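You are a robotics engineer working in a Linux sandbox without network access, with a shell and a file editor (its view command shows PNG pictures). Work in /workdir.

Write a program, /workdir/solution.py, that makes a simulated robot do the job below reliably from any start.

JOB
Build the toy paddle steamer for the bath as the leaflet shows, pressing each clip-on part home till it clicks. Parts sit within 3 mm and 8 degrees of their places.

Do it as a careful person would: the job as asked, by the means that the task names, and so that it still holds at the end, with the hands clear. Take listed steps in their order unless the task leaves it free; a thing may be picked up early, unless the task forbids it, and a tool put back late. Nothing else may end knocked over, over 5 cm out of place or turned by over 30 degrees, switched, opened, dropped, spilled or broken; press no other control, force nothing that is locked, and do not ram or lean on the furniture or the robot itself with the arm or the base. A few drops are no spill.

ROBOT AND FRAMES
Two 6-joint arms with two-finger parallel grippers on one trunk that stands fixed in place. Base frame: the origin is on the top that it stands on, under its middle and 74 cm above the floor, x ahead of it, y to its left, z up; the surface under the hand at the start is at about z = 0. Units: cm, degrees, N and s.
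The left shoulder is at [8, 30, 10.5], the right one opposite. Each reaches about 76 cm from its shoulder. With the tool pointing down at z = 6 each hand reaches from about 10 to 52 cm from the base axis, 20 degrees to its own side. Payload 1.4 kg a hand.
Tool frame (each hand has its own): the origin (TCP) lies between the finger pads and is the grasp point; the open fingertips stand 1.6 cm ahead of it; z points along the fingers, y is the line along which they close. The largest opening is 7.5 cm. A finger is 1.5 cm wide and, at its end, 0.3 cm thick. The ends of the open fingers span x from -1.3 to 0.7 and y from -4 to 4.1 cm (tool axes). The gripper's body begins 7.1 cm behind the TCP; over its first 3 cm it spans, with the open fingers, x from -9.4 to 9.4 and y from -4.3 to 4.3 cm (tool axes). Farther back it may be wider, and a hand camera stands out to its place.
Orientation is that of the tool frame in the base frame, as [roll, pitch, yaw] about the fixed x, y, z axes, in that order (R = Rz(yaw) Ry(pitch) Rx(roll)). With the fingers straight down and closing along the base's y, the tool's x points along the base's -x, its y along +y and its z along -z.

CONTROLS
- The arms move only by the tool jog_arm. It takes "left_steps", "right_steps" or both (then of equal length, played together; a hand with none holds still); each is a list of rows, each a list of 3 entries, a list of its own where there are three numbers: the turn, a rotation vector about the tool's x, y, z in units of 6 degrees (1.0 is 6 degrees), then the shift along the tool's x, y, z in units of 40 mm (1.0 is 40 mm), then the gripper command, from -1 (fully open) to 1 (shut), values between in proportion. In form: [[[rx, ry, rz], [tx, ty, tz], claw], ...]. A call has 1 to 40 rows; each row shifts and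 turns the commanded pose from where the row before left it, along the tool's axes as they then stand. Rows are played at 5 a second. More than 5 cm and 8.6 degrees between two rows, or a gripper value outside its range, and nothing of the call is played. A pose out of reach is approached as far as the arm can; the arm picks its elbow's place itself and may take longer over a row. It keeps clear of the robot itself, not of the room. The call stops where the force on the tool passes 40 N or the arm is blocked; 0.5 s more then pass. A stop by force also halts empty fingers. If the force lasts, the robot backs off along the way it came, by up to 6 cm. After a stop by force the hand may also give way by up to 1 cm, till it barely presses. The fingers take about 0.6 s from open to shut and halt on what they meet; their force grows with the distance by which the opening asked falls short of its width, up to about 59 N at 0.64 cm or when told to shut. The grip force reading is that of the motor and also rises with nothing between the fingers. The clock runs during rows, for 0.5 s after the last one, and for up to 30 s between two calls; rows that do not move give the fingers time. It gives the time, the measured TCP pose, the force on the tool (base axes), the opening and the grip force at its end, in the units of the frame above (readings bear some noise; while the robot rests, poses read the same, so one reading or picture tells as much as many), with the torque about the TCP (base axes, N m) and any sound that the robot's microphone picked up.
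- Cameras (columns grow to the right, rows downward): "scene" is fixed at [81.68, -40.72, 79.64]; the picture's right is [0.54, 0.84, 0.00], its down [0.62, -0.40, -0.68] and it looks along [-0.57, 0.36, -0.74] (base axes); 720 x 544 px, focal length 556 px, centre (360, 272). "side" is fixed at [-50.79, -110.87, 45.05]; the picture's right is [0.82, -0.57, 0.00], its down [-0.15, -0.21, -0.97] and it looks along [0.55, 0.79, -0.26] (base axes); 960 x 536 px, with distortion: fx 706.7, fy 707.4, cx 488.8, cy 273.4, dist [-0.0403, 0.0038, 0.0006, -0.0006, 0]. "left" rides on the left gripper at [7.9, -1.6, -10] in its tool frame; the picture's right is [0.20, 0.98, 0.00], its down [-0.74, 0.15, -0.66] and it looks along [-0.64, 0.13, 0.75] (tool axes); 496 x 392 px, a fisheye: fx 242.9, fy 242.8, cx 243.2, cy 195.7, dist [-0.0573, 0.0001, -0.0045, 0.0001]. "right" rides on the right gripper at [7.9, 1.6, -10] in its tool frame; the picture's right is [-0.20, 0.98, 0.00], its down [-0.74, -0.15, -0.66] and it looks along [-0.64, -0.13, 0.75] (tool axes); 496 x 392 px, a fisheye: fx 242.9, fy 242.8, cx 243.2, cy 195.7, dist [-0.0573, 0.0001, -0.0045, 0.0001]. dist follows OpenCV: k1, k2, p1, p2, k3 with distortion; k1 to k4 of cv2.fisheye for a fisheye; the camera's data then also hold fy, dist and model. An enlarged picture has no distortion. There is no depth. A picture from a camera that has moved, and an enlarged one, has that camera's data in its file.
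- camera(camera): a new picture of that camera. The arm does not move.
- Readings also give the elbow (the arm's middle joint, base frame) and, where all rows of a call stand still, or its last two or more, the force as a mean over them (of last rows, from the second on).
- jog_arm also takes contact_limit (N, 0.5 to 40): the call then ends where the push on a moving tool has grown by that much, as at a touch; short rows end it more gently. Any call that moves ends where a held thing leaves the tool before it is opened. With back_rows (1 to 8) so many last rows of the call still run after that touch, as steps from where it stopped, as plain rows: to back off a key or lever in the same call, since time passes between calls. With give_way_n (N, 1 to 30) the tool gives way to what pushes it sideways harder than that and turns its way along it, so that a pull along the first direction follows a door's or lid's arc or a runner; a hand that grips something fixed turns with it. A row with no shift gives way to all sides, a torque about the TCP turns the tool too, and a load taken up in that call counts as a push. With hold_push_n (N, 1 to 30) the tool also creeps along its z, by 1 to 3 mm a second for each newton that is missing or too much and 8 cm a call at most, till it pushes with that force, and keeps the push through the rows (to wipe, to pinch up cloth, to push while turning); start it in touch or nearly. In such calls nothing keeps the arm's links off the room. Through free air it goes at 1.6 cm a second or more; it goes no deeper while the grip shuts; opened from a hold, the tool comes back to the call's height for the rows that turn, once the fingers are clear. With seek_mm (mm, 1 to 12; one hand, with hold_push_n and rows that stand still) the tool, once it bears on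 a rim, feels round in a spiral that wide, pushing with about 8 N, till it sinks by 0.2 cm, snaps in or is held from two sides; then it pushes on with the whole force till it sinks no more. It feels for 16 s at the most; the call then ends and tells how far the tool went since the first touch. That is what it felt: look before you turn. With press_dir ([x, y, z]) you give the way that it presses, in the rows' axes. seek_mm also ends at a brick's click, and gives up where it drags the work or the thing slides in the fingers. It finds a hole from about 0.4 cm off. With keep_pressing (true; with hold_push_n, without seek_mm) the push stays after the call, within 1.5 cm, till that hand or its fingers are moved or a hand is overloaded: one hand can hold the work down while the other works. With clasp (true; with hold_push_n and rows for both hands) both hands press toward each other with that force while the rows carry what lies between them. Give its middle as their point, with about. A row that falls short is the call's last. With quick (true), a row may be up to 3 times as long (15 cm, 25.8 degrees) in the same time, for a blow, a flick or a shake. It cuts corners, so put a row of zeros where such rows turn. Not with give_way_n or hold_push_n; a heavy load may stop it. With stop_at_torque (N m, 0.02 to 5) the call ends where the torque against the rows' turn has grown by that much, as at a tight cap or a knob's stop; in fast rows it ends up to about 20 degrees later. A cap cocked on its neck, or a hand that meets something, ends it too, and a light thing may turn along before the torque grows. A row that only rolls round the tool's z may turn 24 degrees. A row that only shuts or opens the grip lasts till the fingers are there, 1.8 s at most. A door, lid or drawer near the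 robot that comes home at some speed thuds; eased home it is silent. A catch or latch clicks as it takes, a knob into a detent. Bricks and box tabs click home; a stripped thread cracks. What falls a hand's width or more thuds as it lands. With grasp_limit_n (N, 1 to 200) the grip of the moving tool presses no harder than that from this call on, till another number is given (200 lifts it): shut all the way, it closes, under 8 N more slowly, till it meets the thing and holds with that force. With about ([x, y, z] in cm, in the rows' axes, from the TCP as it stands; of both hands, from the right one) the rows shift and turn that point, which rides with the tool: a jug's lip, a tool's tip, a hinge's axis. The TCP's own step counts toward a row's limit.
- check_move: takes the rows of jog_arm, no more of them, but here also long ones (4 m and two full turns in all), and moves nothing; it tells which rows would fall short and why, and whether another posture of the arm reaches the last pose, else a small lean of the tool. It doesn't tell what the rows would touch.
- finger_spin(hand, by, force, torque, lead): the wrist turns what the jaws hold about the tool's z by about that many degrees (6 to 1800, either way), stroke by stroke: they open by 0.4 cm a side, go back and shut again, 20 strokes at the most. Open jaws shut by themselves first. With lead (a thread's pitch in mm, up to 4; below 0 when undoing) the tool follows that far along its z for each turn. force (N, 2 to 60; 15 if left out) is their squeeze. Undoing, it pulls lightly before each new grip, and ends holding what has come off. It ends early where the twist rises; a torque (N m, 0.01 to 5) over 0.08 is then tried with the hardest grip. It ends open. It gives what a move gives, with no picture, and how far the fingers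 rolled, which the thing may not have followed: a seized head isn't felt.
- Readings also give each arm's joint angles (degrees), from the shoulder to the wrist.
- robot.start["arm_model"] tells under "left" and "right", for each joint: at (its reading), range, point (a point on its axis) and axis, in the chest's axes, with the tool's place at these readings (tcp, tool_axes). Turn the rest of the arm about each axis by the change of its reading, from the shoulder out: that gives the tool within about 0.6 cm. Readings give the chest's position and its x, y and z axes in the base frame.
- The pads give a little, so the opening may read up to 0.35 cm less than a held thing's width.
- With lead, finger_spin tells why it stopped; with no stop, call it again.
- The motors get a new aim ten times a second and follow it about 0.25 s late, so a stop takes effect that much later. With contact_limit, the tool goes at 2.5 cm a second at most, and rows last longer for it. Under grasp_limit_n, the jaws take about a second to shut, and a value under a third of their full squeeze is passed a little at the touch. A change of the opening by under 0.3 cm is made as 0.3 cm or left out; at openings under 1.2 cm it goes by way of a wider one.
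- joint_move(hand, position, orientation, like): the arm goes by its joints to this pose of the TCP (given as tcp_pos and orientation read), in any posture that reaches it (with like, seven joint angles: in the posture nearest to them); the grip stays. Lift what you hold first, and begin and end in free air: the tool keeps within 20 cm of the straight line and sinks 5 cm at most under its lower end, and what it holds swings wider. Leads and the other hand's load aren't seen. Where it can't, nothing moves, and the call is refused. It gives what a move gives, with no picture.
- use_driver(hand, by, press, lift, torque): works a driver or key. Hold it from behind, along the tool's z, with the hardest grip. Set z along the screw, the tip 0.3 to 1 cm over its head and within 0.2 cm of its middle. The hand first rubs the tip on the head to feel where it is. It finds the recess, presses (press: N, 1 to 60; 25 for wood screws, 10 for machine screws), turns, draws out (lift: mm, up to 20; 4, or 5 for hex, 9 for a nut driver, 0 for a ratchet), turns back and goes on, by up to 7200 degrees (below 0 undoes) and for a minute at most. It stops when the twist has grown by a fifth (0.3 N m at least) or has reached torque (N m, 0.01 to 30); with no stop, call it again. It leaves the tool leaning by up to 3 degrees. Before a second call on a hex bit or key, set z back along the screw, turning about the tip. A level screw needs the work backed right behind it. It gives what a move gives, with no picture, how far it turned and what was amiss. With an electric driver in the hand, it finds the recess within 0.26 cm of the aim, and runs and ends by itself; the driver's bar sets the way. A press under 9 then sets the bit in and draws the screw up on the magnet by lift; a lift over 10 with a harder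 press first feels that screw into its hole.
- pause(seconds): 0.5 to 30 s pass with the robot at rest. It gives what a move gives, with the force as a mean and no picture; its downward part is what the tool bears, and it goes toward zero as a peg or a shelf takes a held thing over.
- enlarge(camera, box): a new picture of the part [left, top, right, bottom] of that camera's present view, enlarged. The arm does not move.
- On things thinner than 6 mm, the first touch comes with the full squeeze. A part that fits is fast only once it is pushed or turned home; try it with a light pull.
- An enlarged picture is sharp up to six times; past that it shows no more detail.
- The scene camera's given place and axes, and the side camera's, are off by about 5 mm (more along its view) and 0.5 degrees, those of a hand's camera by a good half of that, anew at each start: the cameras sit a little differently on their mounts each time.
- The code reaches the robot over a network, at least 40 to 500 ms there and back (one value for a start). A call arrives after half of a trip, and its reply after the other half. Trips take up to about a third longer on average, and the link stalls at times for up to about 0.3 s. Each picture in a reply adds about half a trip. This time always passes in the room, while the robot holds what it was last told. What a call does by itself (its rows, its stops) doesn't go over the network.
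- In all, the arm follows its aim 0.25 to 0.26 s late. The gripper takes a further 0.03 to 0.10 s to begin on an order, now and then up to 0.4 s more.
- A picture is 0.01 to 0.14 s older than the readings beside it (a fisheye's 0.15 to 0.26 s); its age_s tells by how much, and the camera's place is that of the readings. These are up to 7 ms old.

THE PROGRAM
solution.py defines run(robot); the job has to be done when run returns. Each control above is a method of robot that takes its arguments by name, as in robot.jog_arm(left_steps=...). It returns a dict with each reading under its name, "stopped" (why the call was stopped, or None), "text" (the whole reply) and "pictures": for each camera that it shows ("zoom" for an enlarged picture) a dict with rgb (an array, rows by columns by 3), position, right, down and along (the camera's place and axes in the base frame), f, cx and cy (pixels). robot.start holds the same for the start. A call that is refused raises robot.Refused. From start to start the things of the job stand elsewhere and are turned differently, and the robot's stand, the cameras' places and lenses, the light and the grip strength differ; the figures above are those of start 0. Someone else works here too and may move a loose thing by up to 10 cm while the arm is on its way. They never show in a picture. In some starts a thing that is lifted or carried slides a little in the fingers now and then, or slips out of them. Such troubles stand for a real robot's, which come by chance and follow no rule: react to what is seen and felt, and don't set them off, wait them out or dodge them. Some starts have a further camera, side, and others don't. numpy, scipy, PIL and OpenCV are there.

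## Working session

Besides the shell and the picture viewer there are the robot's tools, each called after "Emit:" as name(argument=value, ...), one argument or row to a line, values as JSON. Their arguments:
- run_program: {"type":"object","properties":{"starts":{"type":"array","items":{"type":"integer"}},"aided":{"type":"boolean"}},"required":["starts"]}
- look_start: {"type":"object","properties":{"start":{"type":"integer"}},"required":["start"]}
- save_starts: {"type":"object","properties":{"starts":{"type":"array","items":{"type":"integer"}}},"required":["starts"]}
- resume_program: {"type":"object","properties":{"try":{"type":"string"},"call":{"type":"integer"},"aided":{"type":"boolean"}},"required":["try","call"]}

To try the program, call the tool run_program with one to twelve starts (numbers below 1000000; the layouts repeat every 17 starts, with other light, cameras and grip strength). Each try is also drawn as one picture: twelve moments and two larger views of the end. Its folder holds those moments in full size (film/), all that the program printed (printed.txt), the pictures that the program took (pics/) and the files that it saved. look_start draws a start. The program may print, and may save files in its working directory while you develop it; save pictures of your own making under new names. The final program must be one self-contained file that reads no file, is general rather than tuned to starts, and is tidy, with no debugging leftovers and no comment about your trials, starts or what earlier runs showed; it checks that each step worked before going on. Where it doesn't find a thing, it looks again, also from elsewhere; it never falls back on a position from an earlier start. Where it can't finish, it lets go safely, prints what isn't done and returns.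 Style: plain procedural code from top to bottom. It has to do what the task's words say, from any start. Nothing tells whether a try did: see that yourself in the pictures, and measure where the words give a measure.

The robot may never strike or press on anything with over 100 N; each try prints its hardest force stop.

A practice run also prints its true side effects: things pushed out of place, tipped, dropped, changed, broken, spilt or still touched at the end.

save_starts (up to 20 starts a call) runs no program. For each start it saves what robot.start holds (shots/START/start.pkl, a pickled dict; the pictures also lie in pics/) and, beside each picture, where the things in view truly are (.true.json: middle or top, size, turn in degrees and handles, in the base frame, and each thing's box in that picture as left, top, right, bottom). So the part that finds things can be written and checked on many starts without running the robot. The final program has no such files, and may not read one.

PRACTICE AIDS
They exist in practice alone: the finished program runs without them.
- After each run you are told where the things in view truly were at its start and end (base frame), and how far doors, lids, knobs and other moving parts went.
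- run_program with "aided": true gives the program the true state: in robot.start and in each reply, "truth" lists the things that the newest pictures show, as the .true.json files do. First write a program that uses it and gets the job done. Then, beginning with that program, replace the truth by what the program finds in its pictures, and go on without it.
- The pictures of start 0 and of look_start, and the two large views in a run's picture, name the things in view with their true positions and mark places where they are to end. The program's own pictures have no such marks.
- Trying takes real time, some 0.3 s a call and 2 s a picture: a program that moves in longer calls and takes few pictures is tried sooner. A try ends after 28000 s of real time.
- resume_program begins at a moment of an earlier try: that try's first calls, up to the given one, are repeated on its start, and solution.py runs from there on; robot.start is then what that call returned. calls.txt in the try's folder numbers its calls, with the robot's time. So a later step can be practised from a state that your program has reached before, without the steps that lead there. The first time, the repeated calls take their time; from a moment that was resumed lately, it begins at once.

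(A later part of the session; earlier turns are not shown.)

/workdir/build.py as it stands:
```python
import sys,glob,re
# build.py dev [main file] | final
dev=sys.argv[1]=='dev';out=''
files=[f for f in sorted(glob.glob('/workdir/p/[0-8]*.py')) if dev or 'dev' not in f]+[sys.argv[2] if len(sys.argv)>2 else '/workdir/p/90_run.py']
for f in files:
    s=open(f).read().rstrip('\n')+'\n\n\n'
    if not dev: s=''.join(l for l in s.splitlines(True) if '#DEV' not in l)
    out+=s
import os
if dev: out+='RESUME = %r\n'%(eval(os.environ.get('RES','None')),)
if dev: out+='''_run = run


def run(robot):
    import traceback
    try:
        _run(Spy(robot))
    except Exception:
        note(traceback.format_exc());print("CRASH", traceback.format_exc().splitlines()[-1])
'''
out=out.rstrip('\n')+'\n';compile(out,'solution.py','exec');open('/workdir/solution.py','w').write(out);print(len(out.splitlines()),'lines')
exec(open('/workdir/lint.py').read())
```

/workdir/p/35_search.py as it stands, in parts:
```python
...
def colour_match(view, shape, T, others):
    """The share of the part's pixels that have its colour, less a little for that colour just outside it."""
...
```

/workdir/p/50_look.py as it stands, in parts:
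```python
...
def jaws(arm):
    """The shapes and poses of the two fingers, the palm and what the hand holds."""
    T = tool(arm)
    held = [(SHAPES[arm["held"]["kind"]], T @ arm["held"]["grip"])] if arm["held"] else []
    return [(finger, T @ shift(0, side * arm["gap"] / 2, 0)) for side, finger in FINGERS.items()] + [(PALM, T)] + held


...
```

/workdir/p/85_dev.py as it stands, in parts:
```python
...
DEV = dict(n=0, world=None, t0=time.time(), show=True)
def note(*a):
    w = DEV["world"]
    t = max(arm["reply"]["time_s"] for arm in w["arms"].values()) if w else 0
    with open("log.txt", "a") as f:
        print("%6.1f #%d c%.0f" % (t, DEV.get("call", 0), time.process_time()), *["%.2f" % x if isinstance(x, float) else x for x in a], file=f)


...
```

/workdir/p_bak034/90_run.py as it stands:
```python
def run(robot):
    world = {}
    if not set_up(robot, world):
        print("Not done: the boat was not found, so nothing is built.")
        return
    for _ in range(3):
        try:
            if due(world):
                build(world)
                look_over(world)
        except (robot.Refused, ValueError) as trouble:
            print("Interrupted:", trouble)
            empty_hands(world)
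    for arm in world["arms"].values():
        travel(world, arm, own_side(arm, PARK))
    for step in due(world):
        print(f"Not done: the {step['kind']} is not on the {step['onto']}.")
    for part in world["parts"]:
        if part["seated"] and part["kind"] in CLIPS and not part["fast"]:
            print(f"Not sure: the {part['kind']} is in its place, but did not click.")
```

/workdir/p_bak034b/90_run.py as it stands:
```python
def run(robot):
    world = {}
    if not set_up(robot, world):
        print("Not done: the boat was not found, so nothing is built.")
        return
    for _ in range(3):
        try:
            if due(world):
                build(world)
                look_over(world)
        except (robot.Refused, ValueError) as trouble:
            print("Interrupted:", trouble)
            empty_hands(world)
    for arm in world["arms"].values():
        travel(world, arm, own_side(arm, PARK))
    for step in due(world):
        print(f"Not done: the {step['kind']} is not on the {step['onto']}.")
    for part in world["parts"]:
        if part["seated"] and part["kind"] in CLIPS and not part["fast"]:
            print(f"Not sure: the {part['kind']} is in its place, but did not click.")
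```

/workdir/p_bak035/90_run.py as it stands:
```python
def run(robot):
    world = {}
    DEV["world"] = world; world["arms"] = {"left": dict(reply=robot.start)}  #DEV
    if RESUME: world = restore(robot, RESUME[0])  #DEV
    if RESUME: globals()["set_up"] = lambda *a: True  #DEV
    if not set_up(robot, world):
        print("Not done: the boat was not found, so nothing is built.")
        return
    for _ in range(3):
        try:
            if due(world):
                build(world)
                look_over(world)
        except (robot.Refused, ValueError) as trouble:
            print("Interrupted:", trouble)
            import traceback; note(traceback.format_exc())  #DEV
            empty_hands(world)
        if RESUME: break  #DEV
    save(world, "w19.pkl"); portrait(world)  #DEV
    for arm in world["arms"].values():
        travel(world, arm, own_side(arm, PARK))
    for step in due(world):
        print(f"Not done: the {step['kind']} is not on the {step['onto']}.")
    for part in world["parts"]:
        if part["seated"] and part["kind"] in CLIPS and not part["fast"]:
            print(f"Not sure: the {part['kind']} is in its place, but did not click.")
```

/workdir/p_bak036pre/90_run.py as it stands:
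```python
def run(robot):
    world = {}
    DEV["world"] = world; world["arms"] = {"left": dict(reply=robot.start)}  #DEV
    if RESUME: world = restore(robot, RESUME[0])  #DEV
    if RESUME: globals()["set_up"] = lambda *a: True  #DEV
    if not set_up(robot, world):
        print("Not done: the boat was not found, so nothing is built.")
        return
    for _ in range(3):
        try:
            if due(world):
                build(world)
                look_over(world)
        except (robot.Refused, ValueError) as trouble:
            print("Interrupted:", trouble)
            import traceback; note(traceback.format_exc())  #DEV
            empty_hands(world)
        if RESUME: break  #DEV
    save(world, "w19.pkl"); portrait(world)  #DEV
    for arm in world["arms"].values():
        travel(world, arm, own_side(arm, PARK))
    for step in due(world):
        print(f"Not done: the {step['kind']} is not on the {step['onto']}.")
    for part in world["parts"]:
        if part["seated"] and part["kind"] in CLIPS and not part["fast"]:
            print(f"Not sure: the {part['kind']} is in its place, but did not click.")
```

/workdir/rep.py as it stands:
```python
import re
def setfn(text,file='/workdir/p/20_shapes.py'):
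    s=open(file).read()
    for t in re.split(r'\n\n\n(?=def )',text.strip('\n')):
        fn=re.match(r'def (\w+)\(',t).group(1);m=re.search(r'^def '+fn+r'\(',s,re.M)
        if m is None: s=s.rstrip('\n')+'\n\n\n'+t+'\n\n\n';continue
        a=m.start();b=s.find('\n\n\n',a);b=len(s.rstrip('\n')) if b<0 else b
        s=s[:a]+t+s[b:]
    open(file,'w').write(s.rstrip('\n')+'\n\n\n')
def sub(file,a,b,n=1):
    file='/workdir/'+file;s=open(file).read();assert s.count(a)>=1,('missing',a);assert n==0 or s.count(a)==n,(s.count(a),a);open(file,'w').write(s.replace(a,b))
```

```bash
cd /workdir && cat p/78_moved.py && cat p/90_run.py
```

```text
# ---------------------------------------------------------------- finding the board again after someone has moved it

def board_move(world, arm):
    """The level move of the board with the boat that the hand's camera shows, or nothing."""
    middle, marks = world["boat"][:3, 3], landmarks_of(world)
    view, found = hand_view(arm, middle, 36), []
    gx, gy = (cv2.GaussianBlur(g, (0, 0), 1.5) for g in edge_field(view["image"]))
    grid = np.moveaxis(np.mgrid[-12:12.1:0.4, -12:12.1:0.4, 0:1], 0, -1).reshape(-1, 3)
    for turn in np.radians(np.arange(-21, 22, 1.5)):
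        M = nudge(HERE, np.r_[0, 0, turn, 0, 0, 0], middle)
        edges = edge_points(view, [(shape, M @ T) for shape, T in marks], (), 300)
        uv, double = project(view, edges["X"][:, None] + grid), (edges["across"] @ [1, 1j])[:, None] ** 2
        score = np.maximum(sample(gx, uv) * double.real + sample(gy, uv) * double.imag, 0)
        score = (score * in_picture(view, uv)).sum(0)
        found.append((score.max() / max(len(uv), 1), shift(*grid[score.argmax()]) @ M))
    prior, best = spread((0.3, 0.3, 2), (1, 1, 0.15)), dict(support=0, points=0)
    for _, M in sorted(found, key=lambda pair: -pair[0])[:5]:
        T = fit(view, marks, M, prior, 0.8, jaws(arm), middle, M, 400)["T"]
        best = max(best, fit(view, marks, T, prior, 0.1, jaws(arm), middle, M, 700, 1), key=lambda r: r["support"])
    note("board move support %.2f n %d" % (best["support"], best["points"]), best["points"] and difference(best["T"], HERE, middle))  #DEV
    if best["points"]: show("board", view, [(s, best["T"] @ T) for s, T in marks], jaws(arm))  #DEV
    if best["support"] < 0.55 or best["points"] < 150:
        return None
    hull, *rest = [(shape, best["T"] @ T) for shape, T in marks]
    note("   blue", colour_match(view, *hull, rest + jaws(arm)))  #DEV
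    if colour_match(view, *hull, rest + jaws(arm))[0] < 0.35:
        return None
    return nudge(HERE, difference(best["T"], HERE, middle) * (0, 0, 1, 1, 1, 0), middle)


def on_board(boat, kind, T, margin=0):
    """The share of a part that lies over the board."""
    return over_board(boat, apply(T, skin(kind)[:200]), margin).mean()


def move_board(world, M):
    """Moves the board and what is on it in the world's picture. What it has pushed or slid from under is forgotten."""
    before, after = world["boat"], M @ world["boat"]
    for part in world["parts"]:
        kind, T = part["kind"], part["T"]
        if T is not None and (part["seated"] or on_board(before, kind, T) > 0.9):
            part["T"] = M @ T
        elif T is not None and on_board(before, kind, T) + on_board(after, kind, T, 2) > 0:
            lose(part, T)
    for arm in world["arms"].values():
        arm["doubt"][8:11, 8:11] += np.diag([0.004, 0.2, 0.2]) ** 2
        if arm["held"] and on_board(before, arm["held"]["kind"], arm["move"]["start"]) > 0.5:
            arm["move"]["start"] = M @ arm["move"]["start"]
    far_edge = [(x, SHAPES["board"]["V"][:, 1].max(), 0) for x in (-22, 22)]
    pushed = apply(inv(world["leaflet"]) @ after, far_edge)[:, 1].min()
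    world.update(boat=after, leaflet=world["leaflet"] @ shift(0, max(pushed, 0), 0), leads=[])
    world["ground"] = fixed_heights(world)


def find_board(world, arm):
    """Lifts the hand clear, and looks from on high for where the board has gone."""
    note("BOARD MOVED?")  #DEV
    rise_by(arm, max(22 - tool(arm)[2, 3], 1))
    for lean, roll in ((24, 0), (30, 50), (30, -50), (40, 0)):
        travel(world, arm, gaze(arm, world["boat"][:3, 3], 42, lean, 0, roll, 20))
        M = board_move(world, arm)
        if M is not None:
            if not close_by(M @ world["boat"], world["boat"], 0.6, 1):
                move_board(world, M)
            return


def recover(world):
    """Puts things straight after the work was broken off."""
    if "astray" in world:
        find_board(world, world.pop("astray"))
    empty_hands(world)
    for part in world["parts"]:
        if part["seated"] and part["kind"] in CLIPS and not part["fast"]:
            press_home(world, part)
    look_over(world)


def run(robot):
    world, tries, broken_off = {}, 3, False
    DEV["world"] = world; world["arms"] = {"left": dict(reply=robot.start)}  #DEV
    if RESUME: world = restore(robot, RESUME[0]); tries = 1  #DEV
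    if RESUME: globals()["set_up"] = lambda *a: True  #DEV
    if not set_up(robot, world):
        print("Not done: the boat was not found, so nothing is built.")
        return
    while tries:
        try:
            if broken_off:
                recover(world)
            world["surveyed"] = world["surveyed"] or take_stock(world)
            if world["surveyed"] and due(world):
                build(world)
                look_over(world)
            tries, broken_off = tries - 1, False
        except (BoardMoved, robot.Refused, ValueError) as trouble:
            print("Broken off:", trouble)
            import traceback; note(traceback.format_exc())  #DEV
            tries, broken_off = tries - (not isinstance(trouble, BoardMoved)), True
    world["alarms_left"] = 0
    if broken_off:
        empty_hands(world)
    save(world, "w19.pkl"); portrait(world)  #DEV
    for arm in world["arms"].values():
        travel(world, arm, own_side(arm, PARK))
    for step in due(world):
        print(f"Not done: the {step['kind']} is not on the {step['onto']}.")
    for part in world["parts"]:
        if part["seated"] and part["kind"] in CLIPS and not part["fast"]:
            print(f"Not sure: the {part['kind']} is in its place, but did not click.")
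```

```bash
cd /workdir && python - <<'E'
from rep import *
sub('p/78_moved.py','''    if best["support"] < 0.55 or best["points"] < 150:
        return None
    hull, *rest = [(shape, best["T"] @ T) for shape, T in marks]
    note("   blue", colour_match(view, *hull, rest + jaws(arm)))  #DEV
    if colour_match(view, *hull, rest + jaws(arm))[0] < 0.35:
        return None
''','''    if best["support"] < 0.6 or best["points"] < 150:
        return None
''')
E
RES="('/workdir/runs/035_start396/w03.pkl',3,19)" python build.py dev; wc p/*.py; cat p/85_dev.py; grep -n "saved w0" runs/035_start396/printed.txt
```

```text
3047 lines
   100    354   2568 p/00_head.py
   108    644   4317 p/10_mesh.py
   164   1215   8047 p/20_shapes.py
    29    215   1810 p/25_parts.py
   191   1311   9636 p/30_fit.py
   202   1341  10496 p/35_search.py
   168   1054   7826 p/40_arm.py
   211   1442  10423 p/45_room.py
   200   1373  10471 p/50_look.py
   346   2291  18231 p/55_survey.py
   242   1971  13387 p/60_grasp.py
   162   1230   9469 p/63_close.py
   248   1580  12132 p/65_hold.py
   240   1765  12734 p/70_seat.py
    55    392   3195 p/75_drag.py
    63    451   3545 p/78_moved.py
   176    969   7994 p/80_job.py
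    81    474   4179 p/85_dev.py
    43    187   1817 p/90_run.py
  3029  20259 152277 total
import pickle
np.set_printoptions(precision=2, suppress=True, linewidth=200)
DEV = dict(n=0, world=None, t0=time.time(), show=True)


def note(*a):
    w = DEV["world"]
    t = max(arm["reply"]["time_s"] for arm in w["arms"].values()) if w else 0
    with open("log.txt", "a") as f:
        print("%6.1f #%d c%.0f" % (t, DEV.get("call", 0), time.process_time()), *["%.2f" % x if isinstance(x, float) else x for x in a], file=f)


def rss():


def show(tag, view, bodies, others=()):
    if not DEV["show"]:
        return
    im = np.clip(view["image"] @ np.linalg.inv(OPPONENT).T, 0, 255).astype(np.uint8)
    if len(bodies):
        p = edge_points(view, bodies, others, 400)
        if len(p["uv"]):
            w, s = edge_peaks(view, p, 3)
            for uv, ok in zip(p["uv"] + .5, (s * np.exp(-.5 * (w / .8) ** 2)).sum(1) > .1):
                cv2.rectangle(im, (int(uv[0]), int(uv[1])), (int(uv[0]) + 1, int(uv[1]) + 1), (0, 255, 0) if ok else (255, 0, 255), -1)
    DEV["n"] += 1
    os.makedirs("d", exist_ok=True)
    cv2.imwrite("d/%03d_%s.jpg" % (DEV["n"], tag), im[:, :, ::-1], [cv2.IMWRITE_JPEG_QUALITY, 85])
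    note("   pic", DEV["n"], tag)


def keep(tag, view, others=(), **data):
    names = {id(s): k for k, s in SHAPES.items()}; names.update({id(FINGERS[1]): 1, id(FINGERS[-1]): -1, id(PALM): "palm"})
    os.makedirs("k", exist_ok=True); DEV["k"] = DEV.get("k", 0) + 1
    pickle.dump(dict(data, png=cv2.imencode(".png", DEV["rgb"])[1], view={k: v for k, v in view.items() if k != "image"}, call=DEV.get("call"),
                     others=[(names[id(s)], T) for s, T in others]), open("k/%03d_%s.pkl" % (DEV["k"], tag), "wb"))


def save(world, name="world.pkl"):
    robot = world["robot"]; world["call"] = DEV.get("call", 0); note("saved", name, "call", world["call"])
    for a in list(world["arms"].values()) + [world]: a["robot"] = None
    pickle.dump(world, open(name, "wb"))
    for a in list(world["arms"].values()) + [world]: a["robot"] = robot


def restore(robot, path):
    world = DEV["world"] = pickle.load(open(path, "rb"))
    world["robot"] = robot; robot.n = world.get("call", 0); world.setdefault("snap", 0); world.setdefault("alarms_left", 4); world.setdefault("leaflet", world["boat"] @ shift(*LEAFLET_FOOT)); world.setdefault("surveyed", True); world["ground"] = fixed_heights(world)
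    for a in world["arms"].values(): a["robot"] = robot; a["world"] = world; a.setdefault("adrift", False)
    for p in world["parts"]: p.setdefault("moves", 0); p.setdefault("last", None); p.setdefault("searches", 0); p.setdefault("fast", p["seated"] and p["kind"] in CLIPS); p["failed"] = 0
    return world


class Spy:
    """Logs what is unusual in the replies and keeps the truth."""
    KNOWN = ("tcp_pos", "orientation", "wrist_", "finger_gap", "gripper_force", "joint", "elbow", "chest", "time_s", "of its own", "mean force", "stops so far")

    def __init__(self, robot):
        self.robot, self.start, self.Refused, self.n = robot, robot.start, robot.Refused, 0

    def __getattr__(self, name):
        def call(**k):
            r = getattr(self.robot, name)(**k)
            self.n += 1; DEV["call"] = self.n
            if self.n > DEV.get("limit", 1e9) or os.path.exists("/workdir/STOP") or os.path.exists("STOP"): raise RuntimeError("dev limit")
            if "truth" in r: DEV["truth"] = r["truth"]
            odd = [l[:230] for l in r["text"].splitlines() if l.strip() and not l.startswith(("truth", "picture", "left_", "right_", "chest", "time_s", "stops so far")) and not any(x in l for x in ("cy of its own", "mean force", "joints allow")) and name != "check_move"]
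            if odd: note("ODD", name, self.n, odd)
            return r
        return call


def portrait(world):
    point = apply(world["boat"], [0, 0, 8])
    for arm in world["arms"].values():
        q = gaze(arm, point, 32, 48, 0, 0, 15)
        if leeway(arm, q) > 0:
            make_way(world, arm); travel(world, arm, q, 0)
            view = hand_view(arm, point, 16)
            cv2.imwrite("end_%s.jpg" % arm["hand"], DEV["rgb"][:, :, ::-1])
```

```bash
cd /workdir && cat p/80_job.py
```

```text
# ---------------------------------------------------------------- the job

def last_step(part):
    return [step for step in LEAFLET if step["kind"] == part["kind"]][-1]


def put_aside(world, part):
    """Moves a loose part to a free spot. Tells whether there was a way to try."""
    move = plan_move(world, part, last_step(part), True)
    if move:
        carry(world, move)
    return bool(move)


def lies_under(world, part, steps):
    """Tells whether a loose part lies where the part of one of these steps has to go, or beneath it."""
    points = apply(part["T"], skin(part["kind"])[:6000])[:, :2]
    return any(KDTree(apply(seat_of(world, step), skin(step["kind"])[:6000])[:, :2]).query(points)[0].min() < 0.4
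               for step in steps)


def save_from_the_boat(world, step):
    """Moves the later parts aside that the growing boat would cover, or make hard to take."""
    for part in loose_parts(world):
        if part["T"] is not None and part["kind"] != step["kind"] and part["moves"] < 3:
            x, y, _ = apply(inv(world["boat"]), middle_of(part["kind"], part["T"]))
            later = take_price(world, part, room(world, part, last_step(part))) if abs(x) < 18 and y > -12 else 0
            if (later > 3 and later > take_price(world, part, room(world, part)) + 1.2
                    or lies_under(world, part, LEAFLET[:LEAFLET.index(last_step(part))])):
                put_aside(world, part)


def clear_the_way(world, part, step, price):
    """Moves a loose part aside that keeps this one from being put on for less than the price. Tells if it did."""
    ends = middle_of(part["kind"], part["T"]), seat_of(world, step)[:3, 3]
    near = [(norm(ends - middle_of(p["kind"], p["T"])).min() - SHAPES[p["kind"]]["radius"], p)
            for p in loose_parts(world) if p is not part and p["moves"] < 3]
    near = [p for distance, p in sorted(near, key=lambda pair: pair[0])[:5] if distance < 13]
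    for gone in [[p] for p in near] + [near]:
        rest = dict(world, parts=[p for p in world["parts"] if not any(p is other for other in gone)])
        freed = plan_move(rest, part, step)
        if freed and freed["price"] < price and any(put_aside(world, other) for other in gone):
            return True
    return False


def find_again(world, part):
    """Looks for a part whose place isn't known: round its last place first, then everywhere."""
    kind, last = part["kind"], part["last"]
    note("FIND", kind, last)  #DEV
    part["last"] = None
    for choice in range(3 if last is not None else 0):
        if part["T"] is None:
            point = np.r_[last[:2], min(last[2], room(world)["layers"][cells(CORNER, CELLS, last)][0] + 1)]
            arm = view_from_above(world, point, 6, choice)
            for place in [point] + sightings(world, arm, kind, point):
                score, _, T = identify(world, arm, [kind], place, 1.5, True)
                if score > SURE:
                    part["T"] = T
                    return
                if score > FAINT:
                    world["leads"].append((score, kind, middle_of(kind, T)))
            follow_leads(world)
    if last is None:
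        sort_out(world, part)
    for lookouts in (LOOKOUTS, MORE_LOOKOUTS):
        for arm in world["arms"].values():
            if part["T"] is None:
                survey(world, arm, lookouts, True)
                follow_leads(world)


def inspect(world, part, choice):
    """Finds the poses of a part and its neighbours anew, from a clear view."""
    kind, before = part["kind"], part["T"]
    point = middle_of(kind, before)
    arm = view_from_above(world, point, SHAPES[kind]["radius"], choice)
    look_round(world, arm, point, part)
    part["T"] = None
    score, _, T = identify(world, arm, [kind], point, 1.2, True)
    part["T"] = T if score > GOOD else before
    look_at(world, arm, part, 0.5)


def candidates(world, step):
    """The loose parts that may serve for a step. Lost parts are looked for first."""
    for part in missing(world):
        if part["T"] is None and (part["last"] is not None or part["kind"] == step["kind"] and part["searches"] < 2):
            part["searches"] += part["last"] is None
            find_again(world, part)
    for part in loose_parts(world):
        if part["kind"] == step["kind"] == "ballast":
            right_side_up(world, part)
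    blocking = [part for part in loose_parts(world) if lies_under(world, part, [step])]
    for part in blocking:
        if part["kind"] != step["kind"] and part["T"] is not None:
            put_aside(world, part)
    return ([part for part in blocking if part["kind"] == step["kind"] and part["T"] is not None]
            or [part for part in loose_parts(world) if part["kind"] == step["kind"]])


def look_over(world):
    """Tells whether the parts that only stand loose in or on the boat, and can be seen, are still in their places."""
    note("STEP", 19, "look_over")  #DEV
    seated = [part for part in world["parts"] if part["seated"]]
    kinds = ("barrel", "ring") if any(part["kind"] == "deck" for part in seated) else ("motor", "ballast", "shaft")
    for part in seated:
        if part["kind"] in kinds:
            arm = view_from_above(world, middle_of(part["kind"], part["T"]), SHAPES[part["kind"]]["radius"])
            part["seated"] = is_on(world, arm, part, part["T"])
    return all(part["seated"] for part in seated)


def do_step(world, step):
    """Gets a part of the step's kind onto its seat, and home if it clips on. Gives that part, or nothing."""
    looks, seatings = 0, 0
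    for _ in range(16):
        parts = candidates(world, step)
        moves = [plan_move(world, part, step) for part in parts]
        move = min(filter(None, moves), key=lambda move: move["price"], default=None)
        price = move["price"] if move else np.inf
        if price > 11 and any(clear_the_way(world, part, step, min(price - 3, 30)) for part in parts):
            continue
        if move:
            part = move["part"]
            carry(world, move)
            if part["seated"] and step["kind"] in CLIPS and not part["fast"]:
                press_home(world, part)
                seatings += 1
                part["seated"] &= part["fast"] or seatings > 1
            if part["seated"]:
                return part
            if step["kind"] == "deck" and move["last"] and not look_over(world):
                return None
        elif looks == 6:
            return None
        else:
            note("NO PLAN", step["kind"])  #DEV
            if parts and not (looks % 2 and drag(world, parts[looks // 2 % len(parts)])):
                inspect(world, parts[looks // 2 % len(parts)], looks // 2)
            looks += 1
    return None


def due(world):
    """The leaflet's steps whose seats are still empty."""
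    return [step for step in LEAFLET if not any(
        part["seated"] and part["kind"] == step["kind"] and norm((part["T"] - seat_of(world, step))[:2, 3]) < 1
        for part in world["parts"])]


def build(world):
    """Does the steps that are due in the leaflet's order, and stops at one that fails."""
    for step in due(world):
        k = LEAFLET.index(step)  #DEV
        if RESUME and not RESUME[1] <= k < RESUME[2]: continue  #DEV
        save(world, "w%02d%s.pkl" % (k, "b" * os.path.exists("w%02d.pkl" % k)))  #DEV
        note("STEP", k, step["kind"], "rss", rss())  #DEV
        if step["kind"] in ("motor", "cabin", "guard"):
            save_from_the_boat(world, step)
        DEV["limit"] = DEV["call"] + 600 if "call" in DEV else 1e9  #DEV
        done = do_step(world, step)
        DEV["limit"] = 1e9  #DEV
        note("RESULT", step["kind"], bool(done), "fast", done and done["fast"], world["snap"])  #DEV
        if not done:
            return


def empty_hands(world):
    """Lifts the hands clear, and sets down what they hold."""
    for arm in world["arms"].values():
        rise_by(arm, 4)
        if arm["held"]:
            put_back(world, arm["move"])
```

```bash
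cd /workdir && grep -n "saved w0" runs/035_start396/log.txt; ls STOP 2>/dev/null; cat p/75_drag.py | head -5; grep -n "def set_up" -A75 p/55_survey.py
```

```text
500: 289.0 #224 c41 saved w00.pkl call 224
565: 346.5 #263 c44 saved w01.pkl call 263
810: 595.7 #417 c68 saved w02.pkl call 417
882: 654.0 #459 c71 saved w03.pkl call 459
1010: 754.4 #528 c81 saved w00b.pkl call 528
# ---------------------------------------------------------------- sliding a part out of a corner

def plan_drag(world, part):
    """A way to slide a part by its top to where it can be taken: arm, tool's pose, point of contact and shift."""
    kind, field = part["kind"], room(world, part)
314:def set_up(robot, world):
315-    """Learns where the left hand and the boat are. Tells whether that worked."""
316-    world.update(robot=robot, parts=[], boat=None, leads=[], alarms_left=4, snap=0, surveyed=False)
317-    world["arms"] = {hand: make_arm(world, robot, hand) for hand in SIDE}
318-    left, right = world["arms"].values()
319-    jog(right, [np.array([0, 0, 5, 70, 0, 0]), own_side(right, PARK)])
320-    jog(left, [np.array([0, 0, 5, 70, 0, 0])])
321-    if not calibrate(world, left):
322-        return False
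323-    world["parts"] += [dict(kind=step["kind"], T=None, seated=False, fast=False, failed=0, moves=0, searches=0,
324-                            last=None) for step in LEAFLET]
325-    return True
326-
327-
328-def take_stock(world):
329-    """Learns where the right hand and the loose parts are. Tells whether the hand is known."""
330-    left, right = world["arms"].values()
331-    survey(world, left, LOOKOUTS)
332-    make_way(world, right)
333-    if not right["located"] and not calibrate(world, right):
334-        return False
335-    world["ground"] = fixed_heights(world)
336-    world["leads"].append((SURE, "mast", apply(world["boat"], MAST_PEG + SHAPES["mast"]["middle"])))
337-    survey(world, right, LOOKOUTS)
338-    follow_leads(world)
339-    for part in missing(world):
340-        sort_out(world, part)
341-    for arm in (right, left):
342-        survey(world, arm, MORE_LOOKOUTS, True)
343-        follow_leads(world)
344-    return True
345-
346-
```

```bash
cd /workdir && RES="('/workdir/runs/035_start396/w03.pkl',3,7)" python build.py dev
```

```text
3047 lines
```

Emit:
resume_program(
  try="035_start396",
  call=459,
)

```text
start 396: the program ran to its end; ended at 1153 s after 271 calls; force stops 0; side effects: none; picture: runs/036_start396/film.png
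truly, at the start (base frame, cm): ballast weight middle [50.5, 44.9, 1.3], turned 90.0 degrees; clockwork motor middle [35.9, 37.5, 3.6], turned -28.0 degrees; paddle shaft middle [43.4, 23.4, 3.5], turned -90.0 degrees; boat deck middle [20.6, 2.1, 1.6], turned -169.0 degrees; life ring middle [29.9, 19.7, 1.3], turned -135.0 degrees; life ring middle [32.4, 45.9, 0.4], turned 63.0 degrees; cargo barrel middle [50.1, 34.2, 2.2], turned -108.0 degrees; lookout basket middle [19.9, 18.1, 0.8], turned 86.0 degrees; winding knob middle [43.3, 38.9, 1.5], turned 175.0 degrees; boat cabin middle [40.3, -23.6, 2.9], turned -46.0 degrees; paddle guard middle [30.4, -11.8, 2.1], turned -173.0 degrees; boat funnel middle [41.2, -14.8, 1.9], turned 23.0 degrees; paddle guard middle [15.3, -14.1, 1.2], turned -172.0 degrees; boat funnel middle [34.3, -39.0, 1.0], turned -101.0 degrees; wheelhouse middle [52.8, -28.9, 1.5], turned 2.0 degrees; wheelhouse roof middle [44.0, -36.6, 1.5], turned 76.0 degrees
truly, at the end (base frame, cm): ballast weight middle [48.9, 0.6, 3.4], turned 90.0 degrees; clockwork motor middle [49.3, 11.1, 4.9], turned -90.0 degrees; paddle shaft middle [37.3, 5.5, 3.5], turned -139.0 degrees; boat deck middle [21.8, 4.1, 1.3], turned -58.0 degrees; life ring middle [37.6, 21.6, 1.3], turned -136.0 degrees; life ring middle [32.4, 45.9, 0.4], turned 63.0 degrees; cargo barrel middle [58.2, 35.6, 2.2], turned -110.0 degrees; lookout basket middle [19.9, 18.1, 0.8], turned 86.0 degrees; winding knob middle [51.5, 40.4, 1.5], turned 174.0 degrees; boat cabin middle [46.9, -22.0, 2.9], turned -47.0 degrees; paddle guard middle [37.3, -9.9, 2.1], turned -174.0 degrees; boat funnel middle [48.0, -13.2, 1.9], turned 22.0 degrees; paddle guard middle [15.3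, -14.1, 1.2], turned -172.0 degrees; boat funnel middle [34.3, -39.0, 1.0], turned -101.0 degrees; wheelhouse middle [59.2, -27.8, 1.5], turned -2.0 degrees; wheelhouse roof middle [48.0, -36.5, 0.8], turned -11.0 degrees
Broken off: the board is not where it was
Not done: the motor is not on the hull.
Not done: the ballast is not on the hull.
Not done: the shaft is not on the hull.
Not done: the deck is not on the hull.
Not done: the mast is not on the hull.
Not done: the lantern is not on the hull.
Not done: the barrel is not on the deck.
Not done: the knob is not on the motor.
Not done: the cabin is not on the deck.
Not done: the guard is not on the deck.
Not done: the guard is not on the deck.
Not done: the wheelhouse is not on the cabin.
Not done: the funnel is not on the cabin.
Not done: the funnel is not on the cabin.
Not done: the ring is not on the guard.
Not done: the ring is not on the guard.
Not done: the roof is not on the wheelhouse.
Not done: the basket is not on the mast.
Not done: the flag is not on the mast.
```

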